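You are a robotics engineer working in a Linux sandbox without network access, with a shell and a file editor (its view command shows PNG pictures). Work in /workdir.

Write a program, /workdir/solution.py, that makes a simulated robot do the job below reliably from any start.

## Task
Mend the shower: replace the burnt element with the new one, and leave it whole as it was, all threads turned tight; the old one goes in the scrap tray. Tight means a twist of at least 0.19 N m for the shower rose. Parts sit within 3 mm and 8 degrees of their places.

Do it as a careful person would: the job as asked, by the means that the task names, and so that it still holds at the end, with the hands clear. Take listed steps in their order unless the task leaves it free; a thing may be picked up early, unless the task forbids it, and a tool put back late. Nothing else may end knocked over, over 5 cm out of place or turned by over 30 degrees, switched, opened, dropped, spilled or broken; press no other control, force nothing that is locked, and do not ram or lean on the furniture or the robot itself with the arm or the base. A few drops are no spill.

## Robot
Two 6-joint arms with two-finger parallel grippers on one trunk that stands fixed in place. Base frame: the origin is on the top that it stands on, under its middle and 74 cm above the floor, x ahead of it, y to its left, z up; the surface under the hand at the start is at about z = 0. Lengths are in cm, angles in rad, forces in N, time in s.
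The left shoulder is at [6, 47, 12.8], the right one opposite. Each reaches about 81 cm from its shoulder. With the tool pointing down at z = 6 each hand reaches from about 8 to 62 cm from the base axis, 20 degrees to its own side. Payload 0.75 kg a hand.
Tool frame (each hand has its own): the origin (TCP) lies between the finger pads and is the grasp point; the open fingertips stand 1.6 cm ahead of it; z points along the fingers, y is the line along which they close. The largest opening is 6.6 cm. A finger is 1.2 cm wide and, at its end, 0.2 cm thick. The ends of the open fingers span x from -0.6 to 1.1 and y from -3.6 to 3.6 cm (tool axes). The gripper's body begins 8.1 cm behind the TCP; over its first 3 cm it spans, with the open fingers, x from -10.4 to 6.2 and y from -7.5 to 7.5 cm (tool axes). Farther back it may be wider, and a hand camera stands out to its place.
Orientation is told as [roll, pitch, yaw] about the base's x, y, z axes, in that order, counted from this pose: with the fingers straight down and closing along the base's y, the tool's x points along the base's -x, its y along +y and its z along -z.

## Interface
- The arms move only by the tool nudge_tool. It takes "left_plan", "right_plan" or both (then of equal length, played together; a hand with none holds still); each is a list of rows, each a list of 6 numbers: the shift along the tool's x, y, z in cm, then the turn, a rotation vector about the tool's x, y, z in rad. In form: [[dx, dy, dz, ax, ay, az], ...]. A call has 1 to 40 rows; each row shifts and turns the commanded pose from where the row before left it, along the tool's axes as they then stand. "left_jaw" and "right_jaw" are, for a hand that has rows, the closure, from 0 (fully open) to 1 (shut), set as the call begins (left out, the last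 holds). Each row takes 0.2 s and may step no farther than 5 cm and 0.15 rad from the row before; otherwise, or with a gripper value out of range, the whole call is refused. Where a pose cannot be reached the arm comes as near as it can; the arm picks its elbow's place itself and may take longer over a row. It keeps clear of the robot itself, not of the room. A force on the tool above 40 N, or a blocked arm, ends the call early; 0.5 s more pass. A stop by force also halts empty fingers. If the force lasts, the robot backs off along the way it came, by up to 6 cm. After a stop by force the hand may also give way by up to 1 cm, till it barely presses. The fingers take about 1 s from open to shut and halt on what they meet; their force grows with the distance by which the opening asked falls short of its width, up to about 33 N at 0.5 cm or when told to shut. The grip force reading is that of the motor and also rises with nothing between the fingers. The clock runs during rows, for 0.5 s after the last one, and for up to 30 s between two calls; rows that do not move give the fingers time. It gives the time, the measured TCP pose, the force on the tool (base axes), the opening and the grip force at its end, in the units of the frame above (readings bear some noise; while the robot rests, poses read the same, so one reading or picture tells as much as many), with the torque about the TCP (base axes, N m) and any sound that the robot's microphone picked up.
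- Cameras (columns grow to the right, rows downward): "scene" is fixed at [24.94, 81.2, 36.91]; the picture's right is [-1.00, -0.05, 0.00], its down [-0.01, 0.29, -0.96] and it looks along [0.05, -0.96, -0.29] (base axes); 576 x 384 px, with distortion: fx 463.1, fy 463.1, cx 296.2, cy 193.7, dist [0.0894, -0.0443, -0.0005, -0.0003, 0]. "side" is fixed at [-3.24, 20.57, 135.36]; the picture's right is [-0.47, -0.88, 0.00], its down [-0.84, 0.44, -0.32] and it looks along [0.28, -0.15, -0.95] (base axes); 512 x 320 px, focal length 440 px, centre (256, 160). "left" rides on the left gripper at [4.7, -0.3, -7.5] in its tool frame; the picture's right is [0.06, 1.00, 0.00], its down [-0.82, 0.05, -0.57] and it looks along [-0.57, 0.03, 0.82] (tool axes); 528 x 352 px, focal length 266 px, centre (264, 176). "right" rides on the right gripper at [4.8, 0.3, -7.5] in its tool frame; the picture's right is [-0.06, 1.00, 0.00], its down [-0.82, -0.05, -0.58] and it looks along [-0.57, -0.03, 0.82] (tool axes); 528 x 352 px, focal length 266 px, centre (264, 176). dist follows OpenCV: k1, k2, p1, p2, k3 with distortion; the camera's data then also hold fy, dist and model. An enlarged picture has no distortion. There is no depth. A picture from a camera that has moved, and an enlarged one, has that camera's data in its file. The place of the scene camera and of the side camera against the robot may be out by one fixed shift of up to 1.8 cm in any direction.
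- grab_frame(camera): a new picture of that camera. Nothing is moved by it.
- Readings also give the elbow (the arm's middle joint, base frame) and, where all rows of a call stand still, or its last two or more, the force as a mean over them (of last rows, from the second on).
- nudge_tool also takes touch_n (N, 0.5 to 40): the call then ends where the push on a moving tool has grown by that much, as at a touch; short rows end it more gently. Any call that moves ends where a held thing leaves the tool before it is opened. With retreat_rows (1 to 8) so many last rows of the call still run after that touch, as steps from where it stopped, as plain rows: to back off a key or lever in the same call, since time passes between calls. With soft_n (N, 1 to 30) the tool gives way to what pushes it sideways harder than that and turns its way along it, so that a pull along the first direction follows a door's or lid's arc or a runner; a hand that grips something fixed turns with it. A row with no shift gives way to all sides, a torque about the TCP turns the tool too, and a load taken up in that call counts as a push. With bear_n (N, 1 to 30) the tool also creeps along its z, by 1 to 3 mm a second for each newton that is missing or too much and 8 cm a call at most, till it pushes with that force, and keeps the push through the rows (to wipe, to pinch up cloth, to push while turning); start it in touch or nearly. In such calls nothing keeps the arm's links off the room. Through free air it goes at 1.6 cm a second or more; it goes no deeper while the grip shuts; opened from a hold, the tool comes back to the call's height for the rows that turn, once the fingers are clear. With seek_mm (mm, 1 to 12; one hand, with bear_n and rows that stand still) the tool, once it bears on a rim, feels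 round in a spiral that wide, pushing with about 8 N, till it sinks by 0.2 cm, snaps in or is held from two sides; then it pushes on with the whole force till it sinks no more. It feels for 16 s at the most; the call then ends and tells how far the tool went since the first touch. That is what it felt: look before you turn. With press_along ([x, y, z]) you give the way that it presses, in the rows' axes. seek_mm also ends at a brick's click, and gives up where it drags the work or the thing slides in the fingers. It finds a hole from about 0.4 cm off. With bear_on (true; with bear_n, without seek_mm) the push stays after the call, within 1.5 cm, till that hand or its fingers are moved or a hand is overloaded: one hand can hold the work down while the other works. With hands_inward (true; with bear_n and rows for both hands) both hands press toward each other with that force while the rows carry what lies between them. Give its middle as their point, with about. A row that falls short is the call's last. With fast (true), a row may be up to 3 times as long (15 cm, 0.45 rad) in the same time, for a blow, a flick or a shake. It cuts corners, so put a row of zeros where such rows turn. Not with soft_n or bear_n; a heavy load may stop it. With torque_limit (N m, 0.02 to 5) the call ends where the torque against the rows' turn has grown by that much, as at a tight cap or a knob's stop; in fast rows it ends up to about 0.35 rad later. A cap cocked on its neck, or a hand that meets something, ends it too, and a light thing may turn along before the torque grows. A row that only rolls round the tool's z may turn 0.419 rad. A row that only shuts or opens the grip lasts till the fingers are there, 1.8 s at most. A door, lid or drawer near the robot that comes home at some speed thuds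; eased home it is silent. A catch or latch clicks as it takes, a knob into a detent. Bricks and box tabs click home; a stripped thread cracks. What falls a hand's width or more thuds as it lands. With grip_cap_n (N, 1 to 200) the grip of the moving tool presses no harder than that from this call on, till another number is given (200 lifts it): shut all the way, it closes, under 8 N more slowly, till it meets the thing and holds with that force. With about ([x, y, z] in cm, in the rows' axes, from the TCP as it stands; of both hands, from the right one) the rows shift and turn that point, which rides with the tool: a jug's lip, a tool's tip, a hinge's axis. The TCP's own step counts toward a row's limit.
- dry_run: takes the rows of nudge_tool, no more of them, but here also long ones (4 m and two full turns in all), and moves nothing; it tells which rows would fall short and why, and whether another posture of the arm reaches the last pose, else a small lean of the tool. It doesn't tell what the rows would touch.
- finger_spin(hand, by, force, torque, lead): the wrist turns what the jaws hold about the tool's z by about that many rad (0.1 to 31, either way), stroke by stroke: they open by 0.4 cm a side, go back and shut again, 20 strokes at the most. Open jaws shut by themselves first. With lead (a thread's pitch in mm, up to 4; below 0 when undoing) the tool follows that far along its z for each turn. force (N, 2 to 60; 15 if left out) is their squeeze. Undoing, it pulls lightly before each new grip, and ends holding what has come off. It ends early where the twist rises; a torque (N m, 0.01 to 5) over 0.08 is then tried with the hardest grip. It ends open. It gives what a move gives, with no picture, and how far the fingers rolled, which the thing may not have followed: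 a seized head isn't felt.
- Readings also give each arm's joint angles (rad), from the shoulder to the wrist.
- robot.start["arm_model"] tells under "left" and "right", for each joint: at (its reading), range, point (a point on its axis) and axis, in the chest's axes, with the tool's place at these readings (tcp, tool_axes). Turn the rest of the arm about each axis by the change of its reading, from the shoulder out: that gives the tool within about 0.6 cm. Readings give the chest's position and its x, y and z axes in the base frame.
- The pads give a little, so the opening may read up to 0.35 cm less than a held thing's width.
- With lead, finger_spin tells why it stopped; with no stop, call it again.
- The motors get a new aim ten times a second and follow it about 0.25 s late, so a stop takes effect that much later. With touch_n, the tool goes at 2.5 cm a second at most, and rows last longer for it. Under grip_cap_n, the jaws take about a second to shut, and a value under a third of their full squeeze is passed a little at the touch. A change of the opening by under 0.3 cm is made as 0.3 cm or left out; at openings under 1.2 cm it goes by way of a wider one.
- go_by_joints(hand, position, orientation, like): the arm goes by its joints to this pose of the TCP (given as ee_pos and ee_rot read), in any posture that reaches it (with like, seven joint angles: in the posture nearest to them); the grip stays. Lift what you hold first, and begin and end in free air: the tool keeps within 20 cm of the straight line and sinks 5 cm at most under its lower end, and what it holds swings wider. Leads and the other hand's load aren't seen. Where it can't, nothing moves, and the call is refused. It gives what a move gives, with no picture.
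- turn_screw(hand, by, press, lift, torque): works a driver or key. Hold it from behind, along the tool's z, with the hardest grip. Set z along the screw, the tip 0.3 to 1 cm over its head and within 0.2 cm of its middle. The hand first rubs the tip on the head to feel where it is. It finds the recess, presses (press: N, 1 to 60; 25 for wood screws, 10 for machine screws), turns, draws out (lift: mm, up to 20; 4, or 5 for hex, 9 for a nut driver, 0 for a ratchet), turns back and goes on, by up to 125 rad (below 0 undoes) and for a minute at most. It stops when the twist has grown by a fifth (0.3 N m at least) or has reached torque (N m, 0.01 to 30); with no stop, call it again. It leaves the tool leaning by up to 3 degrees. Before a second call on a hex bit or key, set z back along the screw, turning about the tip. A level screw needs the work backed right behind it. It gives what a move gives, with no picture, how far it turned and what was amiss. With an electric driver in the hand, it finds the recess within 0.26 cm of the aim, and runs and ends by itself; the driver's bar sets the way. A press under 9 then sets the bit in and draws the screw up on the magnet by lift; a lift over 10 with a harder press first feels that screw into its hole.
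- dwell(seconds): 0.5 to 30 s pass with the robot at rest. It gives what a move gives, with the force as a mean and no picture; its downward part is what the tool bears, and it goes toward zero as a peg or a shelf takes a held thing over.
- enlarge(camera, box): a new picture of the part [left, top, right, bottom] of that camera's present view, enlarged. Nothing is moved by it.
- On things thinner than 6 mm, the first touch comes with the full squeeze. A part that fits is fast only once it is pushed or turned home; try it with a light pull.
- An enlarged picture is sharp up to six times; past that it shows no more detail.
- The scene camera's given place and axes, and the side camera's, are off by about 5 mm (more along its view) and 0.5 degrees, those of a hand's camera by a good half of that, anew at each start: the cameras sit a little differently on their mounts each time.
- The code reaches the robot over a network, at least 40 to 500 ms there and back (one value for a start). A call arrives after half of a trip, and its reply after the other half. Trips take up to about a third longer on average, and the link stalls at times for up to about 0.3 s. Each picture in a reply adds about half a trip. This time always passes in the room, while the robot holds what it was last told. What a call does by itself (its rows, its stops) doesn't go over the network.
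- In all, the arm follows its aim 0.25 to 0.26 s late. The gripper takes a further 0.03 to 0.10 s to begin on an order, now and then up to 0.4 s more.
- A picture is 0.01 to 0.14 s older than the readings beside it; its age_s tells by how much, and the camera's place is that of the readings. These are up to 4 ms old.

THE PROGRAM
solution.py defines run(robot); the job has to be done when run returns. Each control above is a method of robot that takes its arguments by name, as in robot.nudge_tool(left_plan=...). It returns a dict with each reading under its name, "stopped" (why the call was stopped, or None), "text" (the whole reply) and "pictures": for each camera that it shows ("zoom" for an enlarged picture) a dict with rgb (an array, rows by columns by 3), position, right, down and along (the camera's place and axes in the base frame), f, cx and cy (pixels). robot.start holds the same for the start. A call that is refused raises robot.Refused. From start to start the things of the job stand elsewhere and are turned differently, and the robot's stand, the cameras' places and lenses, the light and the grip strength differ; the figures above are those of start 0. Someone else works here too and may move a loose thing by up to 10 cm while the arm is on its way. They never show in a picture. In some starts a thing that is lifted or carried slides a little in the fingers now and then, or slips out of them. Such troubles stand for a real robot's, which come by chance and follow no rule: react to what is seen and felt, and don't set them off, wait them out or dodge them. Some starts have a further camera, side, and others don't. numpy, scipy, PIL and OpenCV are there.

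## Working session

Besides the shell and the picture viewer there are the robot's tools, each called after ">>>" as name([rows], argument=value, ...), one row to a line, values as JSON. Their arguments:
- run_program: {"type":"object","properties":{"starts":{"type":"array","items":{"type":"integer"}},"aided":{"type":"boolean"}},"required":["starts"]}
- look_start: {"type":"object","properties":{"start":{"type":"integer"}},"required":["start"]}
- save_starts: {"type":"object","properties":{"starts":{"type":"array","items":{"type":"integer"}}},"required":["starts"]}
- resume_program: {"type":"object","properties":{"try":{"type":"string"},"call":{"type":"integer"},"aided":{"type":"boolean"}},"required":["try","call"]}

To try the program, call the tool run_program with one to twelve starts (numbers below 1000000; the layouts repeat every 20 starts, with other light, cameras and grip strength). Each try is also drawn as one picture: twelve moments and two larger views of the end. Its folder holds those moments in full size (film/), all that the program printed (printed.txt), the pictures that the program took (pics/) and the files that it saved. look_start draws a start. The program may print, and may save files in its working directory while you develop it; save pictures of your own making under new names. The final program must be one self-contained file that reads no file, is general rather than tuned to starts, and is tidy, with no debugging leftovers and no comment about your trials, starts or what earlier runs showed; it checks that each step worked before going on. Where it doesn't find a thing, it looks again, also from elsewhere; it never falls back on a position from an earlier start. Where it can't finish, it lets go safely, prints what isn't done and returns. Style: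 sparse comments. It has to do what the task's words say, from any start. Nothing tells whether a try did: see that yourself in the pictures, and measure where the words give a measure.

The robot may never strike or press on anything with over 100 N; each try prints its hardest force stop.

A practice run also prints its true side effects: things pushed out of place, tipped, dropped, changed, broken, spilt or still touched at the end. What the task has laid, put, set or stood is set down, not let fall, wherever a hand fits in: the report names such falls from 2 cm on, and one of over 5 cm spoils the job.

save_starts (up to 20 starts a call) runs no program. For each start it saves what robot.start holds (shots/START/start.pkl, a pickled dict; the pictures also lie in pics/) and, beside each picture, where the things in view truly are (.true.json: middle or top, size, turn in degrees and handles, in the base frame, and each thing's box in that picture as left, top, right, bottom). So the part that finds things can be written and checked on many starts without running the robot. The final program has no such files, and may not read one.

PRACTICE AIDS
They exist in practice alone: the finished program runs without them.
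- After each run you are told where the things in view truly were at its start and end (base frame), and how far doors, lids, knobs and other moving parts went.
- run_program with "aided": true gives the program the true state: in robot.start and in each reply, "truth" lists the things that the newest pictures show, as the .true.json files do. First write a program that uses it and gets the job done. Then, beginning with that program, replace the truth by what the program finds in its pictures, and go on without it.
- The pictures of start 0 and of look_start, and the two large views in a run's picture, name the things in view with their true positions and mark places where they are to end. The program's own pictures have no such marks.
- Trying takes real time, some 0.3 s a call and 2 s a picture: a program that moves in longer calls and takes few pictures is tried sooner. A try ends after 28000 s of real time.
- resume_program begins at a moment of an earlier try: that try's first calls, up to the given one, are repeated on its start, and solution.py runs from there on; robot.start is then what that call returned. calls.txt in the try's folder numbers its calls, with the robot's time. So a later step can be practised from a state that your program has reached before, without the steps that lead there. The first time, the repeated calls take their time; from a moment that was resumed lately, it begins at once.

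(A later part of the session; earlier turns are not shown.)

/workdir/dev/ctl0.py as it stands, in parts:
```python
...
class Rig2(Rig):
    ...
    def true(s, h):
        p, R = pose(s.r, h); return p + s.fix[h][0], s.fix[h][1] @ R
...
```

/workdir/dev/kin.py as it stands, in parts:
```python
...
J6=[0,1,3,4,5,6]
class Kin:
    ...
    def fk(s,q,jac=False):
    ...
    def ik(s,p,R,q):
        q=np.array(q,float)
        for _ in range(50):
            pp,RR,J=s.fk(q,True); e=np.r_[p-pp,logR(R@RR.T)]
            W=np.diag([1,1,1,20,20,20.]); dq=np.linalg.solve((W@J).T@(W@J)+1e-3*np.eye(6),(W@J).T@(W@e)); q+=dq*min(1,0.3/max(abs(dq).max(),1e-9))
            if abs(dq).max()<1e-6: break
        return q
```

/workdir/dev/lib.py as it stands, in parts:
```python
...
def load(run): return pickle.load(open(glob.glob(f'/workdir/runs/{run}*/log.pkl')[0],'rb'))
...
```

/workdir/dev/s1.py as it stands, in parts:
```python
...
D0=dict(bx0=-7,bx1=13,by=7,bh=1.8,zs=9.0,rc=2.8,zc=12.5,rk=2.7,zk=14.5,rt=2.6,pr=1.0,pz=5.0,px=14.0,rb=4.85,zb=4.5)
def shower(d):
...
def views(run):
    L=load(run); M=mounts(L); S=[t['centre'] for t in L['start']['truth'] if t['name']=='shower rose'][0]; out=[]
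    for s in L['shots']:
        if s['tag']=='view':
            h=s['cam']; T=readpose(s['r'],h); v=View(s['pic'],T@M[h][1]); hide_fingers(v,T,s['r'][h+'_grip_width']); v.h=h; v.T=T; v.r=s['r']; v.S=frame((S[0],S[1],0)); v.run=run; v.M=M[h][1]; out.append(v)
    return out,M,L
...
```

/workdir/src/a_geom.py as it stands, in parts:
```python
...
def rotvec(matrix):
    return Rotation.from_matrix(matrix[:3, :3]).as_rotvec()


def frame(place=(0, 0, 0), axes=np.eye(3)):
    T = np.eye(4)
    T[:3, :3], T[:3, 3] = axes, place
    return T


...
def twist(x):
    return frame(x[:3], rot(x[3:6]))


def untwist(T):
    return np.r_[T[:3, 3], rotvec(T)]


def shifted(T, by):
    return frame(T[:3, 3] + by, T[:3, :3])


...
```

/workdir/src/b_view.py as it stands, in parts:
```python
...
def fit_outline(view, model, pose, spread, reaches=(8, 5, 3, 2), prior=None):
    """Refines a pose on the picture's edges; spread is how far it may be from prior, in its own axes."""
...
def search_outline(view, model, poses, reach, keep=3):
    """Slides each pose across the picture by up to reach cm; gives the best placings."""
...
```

View /workdir/pics/m.png

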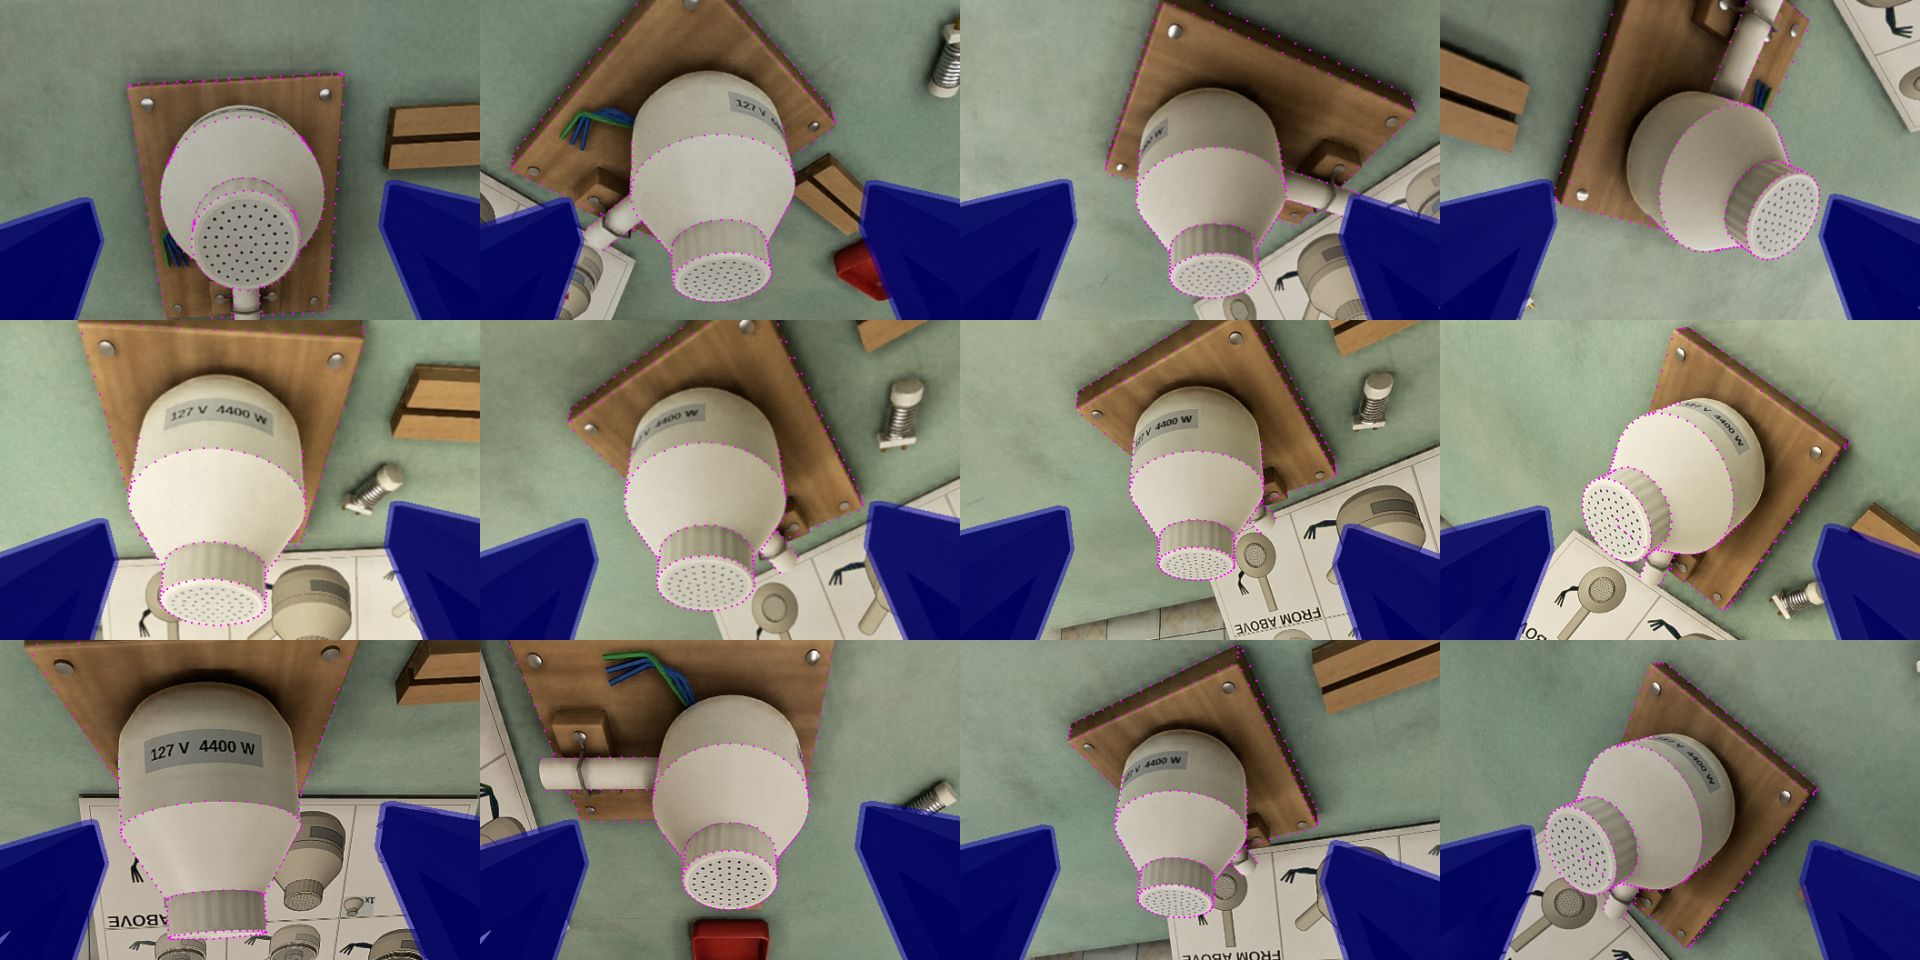

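```bash
cd /workdir/dev; cat > s3.py <<'E'
from s1 import *
from kin import Kin,J6
d=dict(D0,**{'bx0': -6.148, 'bx1': 13.398, 'by': 7.424, 'bh': 1.845, 'zs': 8.949, 'rc': 2.706, 'zc': 12.652, 'rk': 2.718, 'rt': 2.702, 'pr': 1.08, 'pz': 4.939, 'rb': 5.004})
m=shower(d); out=[]
for r in ('014_start0','014_start1','014_start3'):
    V,M,L=views(r); st=L['start']
    for v in V:
        fits=[fit_outline(v,m,p,[1,1,1,.08,.08,.08],(16,12,8,5,3,2)) for p in search_outline(v,m,[v.S@twist([0,0,0,0,0,a]) for a in (-.1,-.05,0,.05,.1)],3,keep=5)]
        f=max(fits,key=lambda f:f.support)
        K=Kin(st['arm_model'][v.h],np.array(st['chest position'])); q=K.ik(v.T[:3,3],v.T[:3,:3],np.array(v.r[v.h+'_joint angles'])[J6])
        Tt=v.S@inv(f.pose)@v.T; qt=K.ik(Tt[:3,3],Tt[:3,:3],q)
        print(r[4:],v.h[0],'%.2f'%f.support,'q',np.round(q,2),'dq',np.round((qt-q)*1000).astype(int),'dp',np.round(Tt[:3,3]-v.T[:3,3],2))
        out.append(dict(run=r,h=v.h,sup=f.support,q=q,T=v.T,Tt=Tt,K=K,r=v.r,M=v.M))
pickle.dump(out,open('poses014.pkl','wb'))
print(st['arm_model']['right'])
E
time python3 s3.py
```

```text
start0 r 0.86 q [0.96 0.36 0.96 0.   1.84 0.96] dq [-37  -8  14  85  -1 -31] dp [-0.14 -0.21  0.04]
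start0 r 0.45 q [0.93 0.37 1.12 0.   1.66 0.93] dq [ 14 -10  25  29 -16  15] dp [-1.1   0.55 -0.27]
start0 r 0.92 q [0.94 0.62 0.62 0.   1.92 2.24] dq [-32 -47  83  79 -41 -30] dp [-0.29 -0.51  0.06]
start0 r 0.85 q [ 0.83  0.36  1.1  -0.    1.72 -0.67] dq [-25  -4   4  74   6 -19] dp [-0.38  0.07  0.11]
start0 r 0.90 q [ 0.84  0.72  0.45 -0.    1.99 -2.64] dq [-25 -73 133  73 -66 -28] dp [-0.51 -0.43  0.06]
start0 r 0.94 q [ 1.33  0.11  1.62 -0.49  1.35  1.42] dq [-44 -10  -8 100  11 -49] dp [-0.13 -0.56 -0.15]
start0 r 0.81 q [ 1.55  0.17  1.91 -0.96  1.26  1.96] dq [-34 -20  -6  99   2 -41] dp [ 0.07 -1.1  -0.39]
start0 r 0.92 q [ 0.87 -0.33  2.04  0.01  0.96 -0.03] dq [-34  11 -28  82  35 -34] dp [-0.08  0.23  0.44]
start0 r 0.93 q [ 0.87 -0.1   1.45  0.01  1.6  -0.03] dq [-33  10 -17  81  19 -29] dp [-0.29  0.31  0.21]
start0 r 0.83 q [ 0.83 -0.72  2.65  0.19  0.34 -0.23] dq [-45   3 -40 101  66 -57] dp [ 0.35 -0.05  0.83]
start0 r 0.94 q [ 0.48 -0.03  1.61  0.36  1.41 -1.15] dq [-14   0 -12  60  13   0] dp [-0.18  0.54  0.8 ]
start0 r 0.91 q [ 1.28  0.56  0.8  -0.39  1.89  1.77] dq [-39 -33  39  96 -17 -21] dp [-0.03 -0.65 -0.14]
start0 r 0.82 q [ 1.    0.13  1.35 -0.03  1.4   2.09] dq [-36  -9  11  85   1 -34] dp [-0.22 -0.22  0.05]
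start0 l 0.89 q [ 1.06  0.14  1.47  0.02  1.06 -0.04] dq [  -3   32  -58   10   54 -131] dp [ 0.18 -0.39  0.17]
start0 l 0.73 q [ 1.06  0.07  2.06  0.25  0.16 -0.28] dq [ -5   0 -26 -48  54 -72] dp [0.18 0.06 0.27]
start0 l 0.88 q [ 1.05 -0.21  1.8   0.03  1.   -0.06] dq [  -6   35  -63   13   61 -136] dp [ 0.27 -0.44  0.51]
start0 l 0.79 q [ 1.44  0.14  1.49 -0.47  1.15  0.95] dq [ -21   17  -43   44   31 -175] dp [ 0.39 -0.15  0.21]
start0 l 0.89 q [ 0.74  0.13  1.54  0.45  1.1  -0.87] dq [ 15  30 -74 -35  62 -78] dp [ 0.06 -0.54  0.66]
start0 l 0.87 q [ 1.07  0.34  0.88  0.01  1.64 -0.03] dq [  -1   54  -91    9   63 -128] dp [ 0.15 -0.49  0.03]
start0 l 0.94 q [ 0.91  0.21  1.34  0.12  1.04 -1.72] dq [  12   25  -50  -21   47 -103] dp [-0.09 -0.41  0.17]
start0 l 0.82 q [ 1.22  0.2   1.37 -0.08  1.02  1.64] dq [ -18   19  -33   36   27 -154] dp [ 0.43 -0.16  0.  ]
start1 r 0.81 q [1.17 0.16 1.25 0.   1.75 1.17] dq [ 17   5   0 -25 -33 -77] dp [ 0.1   0.75 -0.22]
start1 r 0.84 q [1.13 0.17 1.4  0.   1.57 1.13] dq [ 23   3   2 -31 -33 -76] dp [-0.01  0.72 -0.15]
start1 r 0.85 q [1.13 0.35 1.08 0.   1.74 2.42] dq [ 23 -18  33 -33 -52 -74] dp [-0.21  0.46 -0.17]
start1 r 0.86 q [ 1.02  0.14  1.41 -0.    1.64 -0.48] dq [ 31   2   3 -34 -32 -66] dp [-0.15  0.8  -0.17]
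start1 r 0.68 q [ 1.01  0.35  1.07 -0.    1.73 -2.47] dq [ 21  -6  17 -25 -36 -76] dp [-0.18  0.57 -0.23]
start1 r 0.86 q [0.94 0.44 0.78 0.28 2.11 1.06] dq [ 25 -21  48 -38 -61 -79] dp [-0.26  0.64 -0.62]
start1 r 0.88 q [ 1.59  0.08  1.66 -0.5   1.46  1.66] dq [ 11   4 -19 -14 -23 -93] dp [-0.23  1.03  0.52]
start1 r 0.80 q [ 1.81  0.2   1.86 -0.87  1.44  2.1 ] dq [  16   -7  -19  -10  -28 -106] dp [-0.79  1.16  0.61]
start1 r 0.87 q [ 1.26 -0.5   2.16 -0.19  1.05  0.41] dq [ 33  19 -26 -34  -8 -70] dp [-0.1   1.06  0.63]
start1 r 0.89 q [ 1.16 -0.28  1.63 -0.05  1.6   0.26] dq [ 30  18 -19 -35 -19 -68] dp [0.14 1.   0.19]
start1 r 0.84 q [ 1.72 -0.88  2.71 -0.87  0.85  1.27] dq [  27   14  -38    4   -6 -114] dp [-0.86  1.08  1.18]
start1 r 0.91 q [ 0.65 -0.31  1.89  0.32  1.35 -0.98] dq [ 59   6 -17 -63 -21 -35] dp [-0.03  0.78  0.14]
start1 r 0.89 q [ 1.48  0.47  0.96 -0.36  1.91  1.99] dq [ 12  -7   3 -17 -34 -77] dp [-0.13  0.64  0.24]
start1 r 0.83 q [ 1.24 -0.02  1.54 -0.1   1.38  2.34] dq [ 20   1   3 -29 -33 -75] dp [-0.03  0.66  0.09]
start1 l 0.93 q [ 1.31  0.02  1.63 -0.12  1.03  0.25] dq [ 13  32 -46 -38  31 -14] dp [ 0.26 -0.67  0.15]
start1 l 0.84 q [ 1.36 -0.04  2.18 -0.97  0.25  1.12] dq [  16   10  -36  113   29 -161] dp [-0.51 -0.68  0.38]
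start1 l 0.90 q [ 1.4  -0.32  1.89 -0.19  1.04  0.35] dq [  8  35 -47 -30  27 -22] dp [ 0.4  -0.76  0.46]
start1 l 0.89 q [ 1.69  0.13  1.49 -0.54  1.28  1.19] dq [ -4  16 -32 -19   8 -44] dp [ 0.44 -0.61  0.58]
start1 l 0.90 q [ 0.97 -0.1   1.79  0.35  0.99 -0.65] dq [ 35  31 -57 -79  41  34] dp [ 0.04 -0.62  0.16]
start1 l 0.94 q [ 1.29  0.18  1.12 -0.05  1.57  0.18] dq [ 15  41 -57 -43  28 -10] dp [ 0.37 -0.71 -0.04]
start1 l 0.97 q [ 1.14  0.03  1.57 -0.03  0.99 -1.45] dq [ 26  30 -43 -55  32   4] dp [-0.04 -0.66  0.02]
start1 l 0.89 q [ 1.47  0.08  1.48 -0.24  1.03  1.93] dq [  2  21 -28 -23  13 -29] dp [ 0.39 -0.47  0.09]
start3 r 0.91 q [1.02 0.61 0.55 0.   2.   1.02] dq [ 17 -22  49  -8 -68   0] dp [-0.26  0.92 -0.27]
start3 r 0.88 q [0.99 0.59 0.82 0.   1.77 0.99] dq [ 19 -13  29 -10 -57  -1] dp [-0.32  0.93 -0.19]
start3 r 0.83 q [ 0.9   0.54  0.81 -0.    1.83 -0.6 ] dq [ 27  -9  21 -20 -50   9] dp [-0.35  1.05 -0.2 ]
start3 r 0.91 q [ 1.36  0.28  1.4  -0.49  1.41  1.41] dq [ 14   7 -22   4 -25 -17] dp [-0.5   1.24  0.36]
start3 r 0.84 q [ 1.55  0.31  1.69 -0.94  1.29  1.9 ] dq [ 16   3 -35  23 -24 -34] dp [-1.02  1.45  0.42]
start3 r 0.92 q [ 0.98 -0.19  1.92 -0.04  0.96  0.09] dq [ 33  11 -26 -27 -11  11] dp [-0.24  1.22  0.68]
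start3 r 0.92 q [ 0.97  0.04  1.29 -0.02  1.63  0.07] dq [ 29  12 -16 -20 -28   7] dp [-0.12  1.24  0.15]
start3 r 0.89 q [ 1.03 -0.53  2.55 -0.43  0.27  0.5 ] dq [ 44  -3 -38  10  26 -25] dp [-0.75  1.25  1.33]
start3 r 0.95 q [ 0.59  0.05  1.5   0.34  1.38 -1.04] dq [ 43 -10   5 -42 -45  31] dp [-0.23  1.01  0.15]
start3 r 0.92 q [ 1.06  0.26  1.15 -0.04  1.45  2.15] dq [ 21  -9  20 -16 -55  -2] dp [-0.29  0.92  0.07]
start3 l 0.93 q [ 1.   -0.    1.65  0.06  1.02 -0.12] dq [  0  25 -43   5  37  52] dp [ 0.14 -0.43  0.22]
start3 l 0.84 q [ 0.98 -0.06  2.21  0.66  0.16 -0.73] dq [   3    3  -35 -172   47  234] dp [ 0.06 -0.29  0.42]
start3 l 0.93 q [ 0.95 -0.35  1.92  0.1   1.01 -0.17] dq [  1  33 -57   2  49  53] dp [ 0.22 -0.54  0.59]
start3 l 0.86 q [ 1.43 -0.03  1.69 -0.48  1.11  0.96] dq [-19  13 -35  36  21  11] dp [ 0.35 -0.2   0.32]
start3 l 0.89 q [ 0.64 -0.02  1.68  0.48  1.13 -0.98] dq [ 21  21 -54 -32  39  97] dp [-0.03 -0.62  0.59]
start3 l 0.95 q [ 1.01  0.15  1.15  0.03  1.55 -0.09] dq [  2  32 -49   4  34  55] dp [ 0.07 -0.49  0.08]
start3 l 0.95 q [ 0.83  0.07  1.52  0.17  1.01 -1.81] dq [ 16  19 -38 -23  35  78] dp [-0.16 -0.48  0.19]
start3 l 0.87 q [ 1.18  0.03  1.57 -0.05  0.98  1.59] dq [-13  15 -24  24  19  33] dp [ 0.32 -0.17  0.07]
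{'at': [1.05627, 0.39026, 0.0, 0.79063, 0.00157, 1.97257, 1.05505], 'range': [[-3.05433, 3.05433], [-1.81514, 1.22173], [0.0, 0.0], [0.03491, 3.10669], [-3.05433, 3.05433], [-1.8326, 2.19911], [-3.05433, 3.05433]], 'point': [[6.0, -47.0, -4.8], [6.0, -47.0, 0.0], [6.0, -47.0, 0.0], [14.32, -32.27, 25.48], [23.43, -16.17, 33.09], [27.98, -8.12, 36.89], [27.9, -8.22, 26.41]], 'axis': [[0.0, 0.0, 1.0], [-0.8706, 0.4921, 0.0], [0.0, 0.0, 0.0], [-0.8706, 0.4921, 0.0], [0.4551, 0.8052, 0.3801], [-0.8708, 0.4915, 0.0014], [-0.0071, -0.0097, -0.9999]], 'slides': [False, False, False, False, False, False, False], 'tcp': [27.84, -8.31, 16.91], 'tool_axes': [[-1.0, -0.0011, 0.0063], [-0.0012, 1.0, -0.0097], [-0.0063, -0.0097, -0.9999]]}
real	0m16.675s
user	0m17.266s
sys	0m0.460s
```

```bash
cd /workdir/dev; cat > s4.py <<'E'
from lib import *
from kin import Kin,J6
D=[d for d in pickle.load(open('poses014.pkl','rb')) if d['sup']>.7]
for d in D:
    if d['run']=='014_start3' and d['h']=='left': continue
    T,Tt,q=d['T'],d['Tt'],d['q']; w=rotvec(Tt[:3,:3]@T[:3,:3].T); W=T[:3,:3]@rot(-Z*q[5])
    dp=Tt[:3,3]-T[:3,3]
    print(d['run'][4:],d['h'][0],'q',np.round(q,2),'base',np.round(w*1000).astype(int),'wrist',np.round(w@W*1000).astype(int),'dp',np.round(dp,2),'dpw',np.round(dp@W,2))
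E
time python3 s4.py
```

```text
start0 r q [0.96 0.36 0.96 0.   1.84 0.96] base [46 70 15] wrist [-83   2 -17] dp [-0.14 -0.21  0.04] dpw [ 0.25 -0.   -0.03]
start0 r q [0.94 0.62 0.62 0.   1.92 2.24] base [51 58 21] wrist [-76  -7 -22] dp [-0.29 -0.51  0.06] dpw [ 0.59 -0.07 -0.05]
start0 r q [ 0.83  0.36  1.1  -0.    1.72 -0.67] base [47 58  2] wrist [-74   5  -5] dp [-0.38  0.07  0.11] dpw [ 0.21  0.33 -0.1 ]
start0 r q [ 0.84  0.72  0.45 -0.    1.99 -2.64] base [51 46 27] wrist [-68  -7 -28] dp [-0.51 -0.43  0.06] dpw [ 0.66  0.1  -0.05]
start0 r q [ 1.33  0.11  1.62 -0.49  1.35  1.42] base [ 14  94 -19] wrist [-94  10  20] dp [-0.13 -0.56 -0.15] dpw [0.58 0.1  0.09]
start0 r q [ 1.55  0.17  1.91 -0.96  1.26  1.96] base [ -2  87 -54] wrist [-97   7  32] dp [ 0.07 -1.1  -0.39] dpw [0.92 0.66 0.31]
start0 r q [ 0.87 -0.33  2.04  0.01  0.96 -0.03] base [ 31  61 -12] wrist [-54  16  41] dp [-0.08  0.23  0.44] dpw [-0.31  0.22 -0.34]
start0 r q [ 0.87 -0.1   1.45  0.01  1.6  -0.03] base [40 62 14] wrist [-75  10   0] dp [-0.29  0.31  0.21] dpw [-0.09  0.42 -0.19]
start0 r q [ 0.83 -0.72  2.65  0.19  0.34 -0.23] base [ 23  57 -28] wrist [-12  20  64] dp [ 0.35 -0.05  0.83] dpw [-0.8  -0.13 -0.39]
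start0 r q [ 0.48 -0.03  1.61  0.36  1.41 -1.15] base [54 27 -9] wrist [-58  -4  18] dp [-0.18  0.54  0.8 ] dpw [-0.17  0.81 -0.53]
start0 r q [ 1.28  0.56  0.8  -0.39  1.89  1.77] base [31 90  6] wrist [-94   2 -16] dp [-0.03 -0.65 -0.14] dpw [ 0.59 -0.14  0.27]
start0 r q [ 1.    0.13  1.35 -0.03  1.4   2.09] base [40 64  4] wrist [-74   1  16] dp [-0.22 -0.22  0.05] dpw [ 0.28  0.06 -0.13]
start0 l q [ 1.06  0.14  1.47  0.02  1.06 -0.04] base [  46  -29 -115] wrist [ 12  27 124] dp [ 0.18 -0.39  0.17] dpw [-0.46 -0.01  0.04]
start0 l q [ 1.06  0.07  2.06  0.25  0.16 -0.28] base [ 64 -66 -78] wrist [ 10  26 117] dp [0.18 0.06 0.27] dpw [-0.17  0.24 -0.15]
start0 l q [ 1.05 -0.21  1.8   0.03  1.   -0.06] base [  53  -36 -112] wrist [ 14  30 125] dp [ 0.27 -0.44  0.51] dpw [-0.71  0.08 -0.16]
start0 l q [ 1.44  0.14  1.49 -0.47  1.15  0.95] base [  75   -9 -111] wrist [-24  25 130] dp [ 0.39 -0.15  0.21] dpw [-0.34 -0.31  0.04]
start0 l q [ 0.74  0.13  1.54  0.45  1.1  -0.87] base [  34  -55 -110] wrist [ 32  13 123] dp [ 0.06 -0.54  0.66] dpw [-0.52  0.63 -0.26]
start0 l q [ 1.07  0.34  0.88  0.01  1.64 -0.03] base [  33  -12 -126] wrist [ 12  24 128] dp [ 0.15 -0.49  0.03] dpw [-0.49 -0.07  0.11]
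start0 l q [ 0.91  0.21  1.34  0.12  1.04 -1.72] base [  54  -51 -105] wrist [  2 -26 126] dp [-0.09 -0.41  0.17] dpw [0.38 0.24 0.03]
start0 l q [ 1.22  0.2   1.37 -0.08  1.02  1.64] base [  35  -33 -112] wrist [-20 -16 119] dp [ 0.43 -0.16  0.  ] dpw [ 0.29 -0.31  0.17]
start1 r q [1.17 0.16 1.25 0.   1.75 1.17] base [ 15 -33  91] wrist [ 26 -26 -90] dp [ 0.1   0.75 -0.22] dpw [-0.73  0.2   0.21]
start1 r q [1.13 0.17 1.4  0.   1.57 1.13] base [ 12 -40 100] wrist [  32  -28 -100] dp [-0.01  0.72 -0.15] dpw [-0.64  0.32  0.15]
start1 r q [1.13 0.35 1.08 0.   1.74 2.42] base [ 18 -44  93] wrist [ 34 -36 -92] dp [-0.21  0.46 -0.17] dpw [-0.33  0.39  0.17]
start1 r q [ 1.02  0.14  1.41 -0.    1.64 -0.48] base [  7 -41  97] wrist [ 35 -27 -95] dp [-0.15  0.8  -0.17] dpw [-0.61  0.54  0.14]
start1 r q [0.94 0.44 0.78 0.28 2.11 1.06] base [ 31 -43  74] wrist [ 35 -28 -79] dp [-0.26  0.64 -0.62] dpw [-0.54  0.38  0.67]
start1 r q [ 1.59  0.08  1.66 -0.5   1.46  1.66] base [ -9 -10 107] wrist [ 18 -41 -98] dp [-0.23  1.03  0.52] dpw [-1.   -0.14 -0.61]
start1 r q [ 1.81  0.2   1.86 -0.87  1.44  2.1 ] base [-40   9 106] wrist [ 22 -54 -97] dp [-0.79  1.16  0.61] dpw [-1.01 -0.56 -1.01]
start1 r q [ 1.26 -0.5   2.16 -0.19  1.05  0.41] base [-16 -62 100] wrist [  17  -21 -115] dp [-0.1   1.06  0.63] dpw [-1.18  0.28 -0.23]
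start1 r q [ 1.16 -0.28  1.63 -0.05  1.6   0.26] base [ -4 -50  91] wrist [ 29 -21 -97] dp [0.14 1.   0.19] dpw [-0.99  0.27 -0.02]
start1 r q [ 1.72 -0.88  2.71 -0.87  0.85  1.27] base [-28 -60 103] wrist [   5  -42 -115] dp [-0.86  1.08  1.18] dpw [-1.61 -0.67 -0.52]
start1 r q [ 0.65 -0.31  1.89  0.32  1.35 -0.98] base [-30 -76  85] wrist [  48  -13 -107] dp [-0.03  0.78  0.14] dpw [-0.42  0.65  0.16]
start1 r q [ 1.48  0.47  0.96 -0.36  1.91  1.99] base [ 8 -5 93] wrist [ 19 -41 -82] dp [-0.13  0.64  0.24] dpw [-0.54  0.12 -0.41]
start1 r q [ 1.24 -0.02  1.54 -0.1   1.38  2.34] base [  4 -53  94] wrist [  25  -30 -100] dp [-0.03  0.66  0.09] dpw [-0.62  0.24  0.04]
start1 l q [ 1.31  0.02  1.63 -0.12  1.03  0.25] base [ 29 -39 -24] wrist [-32   0  44] dp [ 0.26 -0.67  0.15] dpw [-0.66 -0.24  0.2 ]
start1 l q [ 1.36 -0.04  2.18 -0.97  0.25  1.12] base [ 32 -28 -41] wrist [-11  12  57] dp [-0.51 -0.68  0.38] dpw [ 0.45 -0.81  0.03]
start1 l q [ 1.4  -0.32  1.89 -0.19  1.04  0.35] base [ 25 -38 -21] wrist [-27  -4  42] dp [ 0.4  -0.76  0.46] dpw [-0.92 -0.32  0.07]
start1 l q [ 1.69  0.13  1.49 -0.54  1.28  1.19] base [  9 -31 -29] wrist [ 18 -13  38] dp [ 0.44 -0.61  0.58] dpw [-0.11 -0.93 -0.09]
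start1 l q [ 0.97 -0.1   1.79  0.35  0.99 -0.65] base [ 53 -40 -26] wrist [11 54 45] dp [ 0.04 -0.62  0.16] dpw [-0.5   0.36  0.2 ]
start1 l q [ 1.29  0.18  1.12 -0.05  1.57  0.18] base [ 25 -38 -10] wrist [-41  -3  22] dp [ 0.37 -0.71 -0.04] dpw [-0.75 -0.13  0.26]
start1 l q [ 1.14  0.03  1.57 -0.03  0.99 -1.45] base [ 39 -41 -23] wrist [ 36 -10  48] dp [-0.04 -0.66  0.02] dpw [0.43 0.42 0.28]
start1 l q [ 1.47  0.08  1.48 -0.24  1.03  1.93] base [ 15 -37 -22] wrist [19  9 40] dp [ 0.39 -0.47  0.09] dpw [0.56 0.03 0.25]
start3 r q [1.02 0.61 0.55 0.   2.   1.02] base [ 31 -27  14] wrist [  8 -41 -14] dp [-0.26  0.92 -0.27] dpw [-0.66  0.7   0.26]
start3 r q [0.99 0.59 0.82 0.   1.77 0.99] base [ 30 -31  19] wrist [ 10 -42 -18] dp [-0.32  0.93 -0.19] dpw [-0.61  0.78  0.17]
start3 r q [ 0.9   0.54  0.81 -0.    1.83 -0.6 ] base [ 18 -39  14] wrist [ 20 -38 -13] dp [-0.35  1.05 -0.2 ] dpw [-0.62  0.93  0.17]
start3 r q [ 1.36  0.28  1.4  -0.49  1.41  1.41] base [29 -2 40] wrist [ -3 -44 -22] dp [-0.5   1.24  0.36] dpw [-1.17  0.44 -0.6 ]
start3 r q [ 1.55  0.31  1.69 -0.94  1.29  1.9 ] base [20 27 46] wrist [-10 -55 -13] dp [-1.02  1.45  0.42] dpw [-1.46 -0.17 -1.07]
start3 r q [ 0.98 -0.19  1.92 -0.04  0.96  0.09] base [ 10 -32  28] wrist [  7 -27 -34] dp [-0.24  1.22  0.68] dpw [-1.11  0.84 -0.24]
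start3 r q [ 0.97  0.04  1.29 -0.02  1.63  0.07] base [ 16 -33  18] wrist [ 14 -33 -21] dp [-0.12  1.24  0.15] dpw [-0.97  0.81  0.01]
start3 r q [ 1.03 -0.53  2.55 -0.43  0.27  0.5 ] base [  5 -20  46] wrist [-16 -27 -39] dp [-0.75  1.25  1.33] dpw [-1.83  0.55 -0.47]
start3 r q [ 0.59  0.05  1.5   0.34  1.38 -1.04] base [ -7 -51   0] wrist [ 31 -36 -19] dp [-0.23  1.01  0.15] dpw [-0.34  0.96  0.25]
start3 r q [ 1.06  0.26  1.15 -0.04  1.45  2.15] base [ 30 -36  22] wrist [ 10 -45 -24] dp [-0.29  0.92  0.07] dpw [-0.65  0.71  0.08]
real	0m0.333s
user	0m0.502s
sys	0m0.027s
```

```bash
cd /workdir/dev; cat > s5.py <<'E'
from lib import *
from kin import Kin,J6
D=[d for d in pickle.load(open('poses014.pkl','rb')) if d['sup']>.7]
def lever(K,q):
    p,R,J=K.fk(q,True); 
    # gravity levers
    Rm=np.eye(3);t=np.zeros(3);P=[];A=[]
    for i in range(6):
        A.append(Rm@K.ax[i]);P.append(Rm@K.pt[i]+t); Ri=rot(K.ax[i]*(q[i]-K.at[i])); t=Rm@(K.pt[i]-Ri@K.pt[i])+t; Rm=Rm@Ri
    masses=[(1,(P[1]+P[2])/2,.8),(2,P[3],.7),(4,p-R[:,2]*11,.9)]
    return np.array([sum(m*np.cross(c-P[j],-Z)@A[j] for k,c,m in masses if k>=j) for j in range(6)])/30
def model(d,x,use):
    K,q=d['K'],d['q']; g=lever(K,q); k=0; P={}
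    for n,s in use.items(): P[n]=x[k:k+len(s)]*s; k+=len(s)
    qq=q+P.get('off',0)+P.get('comp',0)*g+P.get('gain',0)*(q-np.array([1,.1,1.4,0,1.4,0]))+P.get('sgn',0)*np.tanh(g*20)
    p,R=K.fk(qq); T=frame(p,R)
    if 'wr' in P: W=rot(Z*q[5]); T=T@frame((0,0,0),W.T@rot(P['wr'])@W)
    if 'wt' in P: T=T@frame(rot(-Z*q[5])@P['wt'])
    if 'rr' in P: T=frame(T[:3,3],K.fk(qq+P['rr'])[1])
    if 'tool' in P: T=T@twist(P['tool'])
    if 'bt' in P: T=shifted(T,P['bt'])
    if 'br' in P: T=frame(T[:3,3],rot(P['br'])@T[:3,:3])
    return T
A=np.array
off=A([.05]*3+[.1]*3); comp=A([1e-6,.03,.03,.03,.03,1e-6]); tool=A([.05]*3+[.004]*3)
models={'off':dict(off=off),'off+comp':dict(off=off,comp=comp),'off+bt':dict(off=off,bt=A([3.]*3)),'off+comp+bt':dict(off=off,comp=comp,bt=A([3.]*3)),'off+wr':dict(off=off,wr=A([.1]*3)),'off+comp+wr':dict(off=off,comp=comp,wr=A([.1]*3)),
'off+comp+tool':dict(off=off,comp=comp,tool=A([3.]*3+[.1]*3)),
'off+comp+rr':dict(off=off,comp=comp,rr=off),'off+comp+bt+wr+tool':dict(off=off,comp=comp,bt=A([3.]*3),wr=A([.1]*3),tool=tool),'off+comp+gain':dict(off=off,comp=comp,gain=A([.03]*6))}
if __name__=='__main__':
  for name,use in models.items():
    line=name.ljust(22); xs=[]
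    for run in ('014_start0','014_start1','014_start3'):
        dd=[d for d in D if d['run']==run and d['h']=='right']; n=sum(len(s) for s in use.values())
        def err(x): return A([untwist(inv(model(d,x,use))@d['Tt']) for d in dd])
        r=least_squares(lambda x:np.r_[(err(x)/([.05]*3+[.004]*3)).ravel(),x],np.zeros(n)); e=err(r.x)
        line+='  %.2fmm %.1fmrad'%(10*np.sqrt((e[:,:3]**2).sum(1).mean()),1000*np.sqrt((e[:,3:]**2).sum(1).mean())); xs.append(r.x*np.concatenate(list(use.values())))
    print(line)
    if name in sys.argv: print(A(xs))
E
time python3 s5.py off+comp+bt off+comp+wr off+comp+rr off+comp+bt+wr+tool
```

```text
off                     3.46mm 18.0mrad  3.58mm 15.3mrad  3.48mm 17.9mrad
off+comp                3.10mm 20.1mrad  3.20mm 18.3mrad  2.75mm 20.0mrad
off+bt                  3.06mm 16.6mrad  3.32mm 15.4mrad  2.75mm 16.5mrad
off+comp+bt             2.79mm 18.5mrad  2.78mm 18.8mrad  2.32mm 18.6mrad
[[-0.023  0.016 -0.031  0.079  0.022 -0.019  0.    -0.001  0.002 -0.049 -0.017  0.    -0.005 -0.511 -0.063]
 [ 0.012  0.016 -0.011 -0.03  -0.025 -0.084 -0.    -0.001 -0.003 -0.071 -0.037 -0.    -0.534 -0.026  0.063]
 [ 0.006  0.009 -0.052 -0.014 -0.031 -0.014 -0.     0.004  0.024 -0.023 -0.027  0.    -0.855  0.151  0.223]]
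off+wr                  2.90mm 15.5mrad  3.26mm 13.4mrad  3.26mm 17.2mrad
off+comp+wr             2.79mm 15.8mrad  3.04mm 15.3mrad  2.61mm 18.5mrad
[[-0.026  0.017 -0.004  0.069  0.049 -0.013  0.    -0.    -0.022  0.016  0.005 -0.    -0.012 -0.03  -0.008]
 [ 0.03   0.021  0.001 -0.043 -0.004 -0.016  0.    -0.002 -0.017 -0.024 -0.024 -0.    -0.014 -0.021 -0.052]
 [ 0.029 -0.005 -0.029 -0.029 -0.017  0.007  0.     0.007  0.008  0.021 -0.014  0.    -0.015 -0.009  0.001]]
off+comp+tool           1.89mm 10.2mrad  1.94mm 11.8mrad  2.06mm 14.1mrad
off+comp+rr             2.75mm 14.6mrad  3.02mm 14.6mrad  2.58mm 16.4mrad
[[-0.025  0.017  0.     0.064  0.049 -0.002  0.    -0.    -0.024  0.024 -0.006  0.     0.01   0.008  0.008  0.015 -0.045 -0.008]
 [ 0.031  0.02   0.001 -0.045 -0.004 -0.026 -0.    -0.002 -0.016 -0.027 -0.026 -0.    -0.014  0.007  0.007  0.018 -0.034 -0.052]
 [ 0.031 -0.004 -0.028 -0.034 -0.016 -0.009  0.     0.007  0.007  0.019 -0.015 -0.    -0.023  0.01   0.01   0.021 -0.033 -0.002]]
off+comp+bt+wr+tool     1.25mm 8.4mrad  1.37mm 8.6mrad  1.18mm 7.8mrad
[[-0.02   0.018 -0.014  0.067  0.017 -0.008 -0.    -0.001 -0.002  0.    -0.005  0.    -0.138 -0.448  0.469 -0.01  -0.014 -0.007 -0.253 -0.003  0.148 -0.001  0.011 -0.   ]
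 [ 0.016  0.024 -0.006 -0.039 -0.012 -0.036 -0.    -0.002 -0.007  0.003 -0.004 -0.    -0.652  0.074  0.438 -0.004 -0.026 -0.043 -0.263  0.022  0.144 -0.     0.009 -0.   ]
 [ 0.005  0.027 -0.032 -0.023 -0.016 -0.005 -0.     0.002  0.006  0.024  0.012 -0.    -1.128  0.27   0.749 -0.008 -0.034 -0.008 -0.219 -0.006  0.094  0.     0.011 -0.   ]]
off+comp+gain           2.26mm 11.4mrad  2.33mm 14.0mrad  2.33mm 15.8mrad
real	0m16.556s
user	0m16.703s
sys	0m0.036s
```

```bash
cd /workdir
python3 - <<'E'
import json,glob,pickle,numpy as np
for k in range(20):
    T={}
    for f in glob.glob(f'shots/{k}/pics/*.true.json'):
        for t in json.load(open(f))['things']: T[t['name']]=t
    st=pickle.load(open(f'shots/{k}/start.pkl','rb'))
    g=lambda n,key='centre': T[n].get(key) or T[n].get('middle') if n in T else None
    e=T.get('new element'); 
    print(k,'S',g('shower rose')[:2],'el',e and (g('new element'),e['yaw'],e['tilt'],e['foot_top_z']),'blk',g('slotted block'),'tray',g('scrap tray') ,'leaf',g('shower leaflet')[:2],T['shower leaflet']['yaw'],'L',np.round(st['left_ee_pos']),'R',np.round(st['right_ee_pos']),'side' in st['pictures'],st['chest position'])
E
```

```text
0 S [36.5, -10.0] el ([22.0, -1.0, 1.0], 143.0, 90, [0.0, 1.9]) blk [35.0, 7.0, 0.8] tray [36.5, 23.0, 1.5] leaf [62.1, -23.1] -100.0 L [28.  8. 30.] R [ 30. -19.  30.] True [-0.01, 0.0, 12.79]
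1 S [26.5, -10.0] el ([33.7, 2.2, 1.0], -113.0, 90, [0.0, 1.9]) blk [25.0, 7.0, 0.8] tray [26.5, 23.0, 1.5] leaf [53.6, -1.3] -81.0 L [28.  9. 30.] R [ 31. -18.  32.] True [-0.01, -0.01, 12.79]
2 S [36.5, -15.0] el ([21.1, -10.2, 1.0], 51.0, 90, [0.0, 1.9]) blk [35.0, 2.0, 0.8] tray [36.5, 18.0, 1.5] leaf [65.7, -21.7] -88.0 L [40. 47. 29.] R [ 32. -27.  30.] True [-0.01, 0.0, 12.79]
3 S [36.5, -5.0] el ([19.6, 2.2, 1.0], -38.0, 90, [0.0, 1.9]) blk [35.0, 12.0, 0.8] tray [36.5, 28.0, 1.5] leaf [64.4, 1.3] -99.0 L [27. 10. 30.] R [28. -8. 30.] True [0.01, -0.02, 12.8]
4 S [36.5, -15.0] el ([29.3, -6.2, 1.0], 88.0, 90, [0.0, 1.9]) blk [35.0, 2.0, 0.8] tray [36.5, 18.0, 1.5] leaf [63.3, -10.7] -95.0 L [40. 47. 29.] R [ 30. -19.  30.] True [-0.01, 0.01, 12.8]
5 S [26.5, -15.0] el ([37.8, 3.8, 1.0], 161.0, 90, [0.0, 1.9]) blk [25.0, 2.0, 0.8] tray [26.5, 18.0, 1.5] leaf [55.6, -11.2] -86.0 L [28.  7. 30.] R [ 30. -18.  33.] True [-0.0, -0.01, 12.8]
6 S [36.5, -15.0] el ([20.6, -7.5, 1.0], 35.0, 90, [0.0, 1.9]) blk [35.0, 2.0, 0.8] tray [36.5, 18.0, 1.5] leaf [61.2, -24.0] -103.0 L [28.  6. 30.] R [ 29. -20.  30.] True [-0.0, 0.02, 12.8]
7 S [36.5, -15.0] el ([42.3, 4.9, 1.0], -92.0, 90, [0.0, 1.9]) blk [35.0, 2.0, 0.8] tray [36.5, 18.0, 1.5] leaf [62.0, -11.8] -95.0 L [28.  8. 30.] R [ 31. -18.  30.] True [0.02, 0.01, 12.8]
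8 S [36.5, -15.0] el ([45.8, 1.1, 1.0], 77.0, 90, [0.0, 1.9]) blk [35.0, 2.0, 0.8] tray [36.5, 18.0, 1.5] leaf [63.3, -21.2] -95.0 L [28.  6. 30.] R [ 28. -22.  32.] True [-0.0, 0.0, 12.78]
9 S [36.5, -15.0] el ([35.0, -5.0, 1.0], 99.0, 90, [0.0, 1.9]) blk [35.0, 2.0, 0.8] tray [36.5, 18.0, 1.5] leaf [62.8, -19.8] -86.0 L [40. 47. 29.] R [ 32. -27.  30.] True [-0.0, 0.01, 12.82]
10 S [31.5, -10.0] el ([16.1, -8.9, 1.0], 127.0, 90, [0.0, 1.9]) blk [30.0, 7.0, 0.8] tray [31.5, 23.0, 1.5] leaf [56.6, -14.6] -98.0 L [28.  7. 30.] R [ 26. -13.  30.] True [-0.0, -0.01, 12.82]
11 S [36.5, -15.0] el ([17.3, -9.3, 1.0], 96.0, 90, [0.0, 1.9]) blk [35.0, 2.0, 0.8] tray [36.5, 18.0, 1.5] leaf [64.2, -16.0] -93.0 L [28.  7. 30.] R [ 30. -19.  30.] True [0.01, 0.0, 12.82]
12 S [36.5, -10.0] el ([26.9, 2.0, 1.0], 38.0, 90, [0.0, 1.9]) blk [35.0, 7.0, 0.8] tray [36.5, 23.0, 1.5] leaf [63.5, -13.7] -100.0 L [27. 10. 30.] R [ 31. -17.  30.] True [-0.01, -0.01, 12.81]
13 S [36.5, -15.0] el ([25.4, 0.1, 1.0], 127.0, 90, [0.0, 1.9]) blk [35.0, 2.0, 0.8] tray [36.5, 18.0, 1.5] leaf [64.3, -5.1] -86.0 L [28.  8. 30.] R [ 30. -19.  30.] True [-0.0, 0.0, 12.8]
14 S [26.5, -5.0] el ([12.2, -5.7, 1.0], 169.0, 90, [0.0, 1.9]) blk [25.0, 12.0, 0.8] tray [26.5, 28.0, 1.5] leaf [55.5, -1.6] -90.0 L [27. 11. 30.] R [ 26. -12.  30.] True [-0.02, 0.01, 12.8]
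15 S [36.5, -15.0] el ([48.3, 6.3, 1.0], -73.0, 90, [0.0, 1.9]) blk [35.0, 2.0, 0.8] tray [36.5, 18.0, 1.5] leaf [64.8, -13.6] -85.0 L [28.  6. 30.] R [ 30. -19.  30.] True [-0.01, -0.01, 12.82]
16 S [36.5, -15.0] el ([34.4, -5.5, 1.0], 100.0, 90, [0.0, 1.9]) blk [35.0, 2.0, 0.8] tray [36.5, 18.0, 1.5] leaf [66.6, -17.4] -88.0 L [40. 47. 29.] R [ 29. -21.  30.] True [-0.01, 0.0, 12.82]
17 S [36.5, -10.0] el ([25.1, -4.9, 1.0], -112.0, 90, [0.0, 1.9]) blk [35.0, 7.0, 0.8] tray [36.5, 23.0, 1.5] leaf [62.2, -21.1] -98.0 L [27.  9. 30.] R [ 30. -19.  30.] True [0.01, 0.0, 12.8]
18 S [36.5, -15.0] el ([23.5, -14.0, 1.0], 56.0, 90, [0.0, 1.9]) blk [35.0, 2.0, 0.8] tray [36.5, 18.0, 1.5] leaf [65.5, -25.4] -88.0 L [30. 47. 33.] R [ 31. -28.  30.] True [0.0, 0.01, 12.8]
19 S [36.5, -5.0] el ([29.1, 1.4, 1.0], -1.0, 90, [0.0, 1.9]) blk [35.0, 12.0, 0.8] tray [36.5, 28.0, 1.5] leaf [61.5, 1.8] -84.0 L [31. 18. 30.] R [ 26. -13.  30.] True [-0.01, 0.0, 12.81]
```

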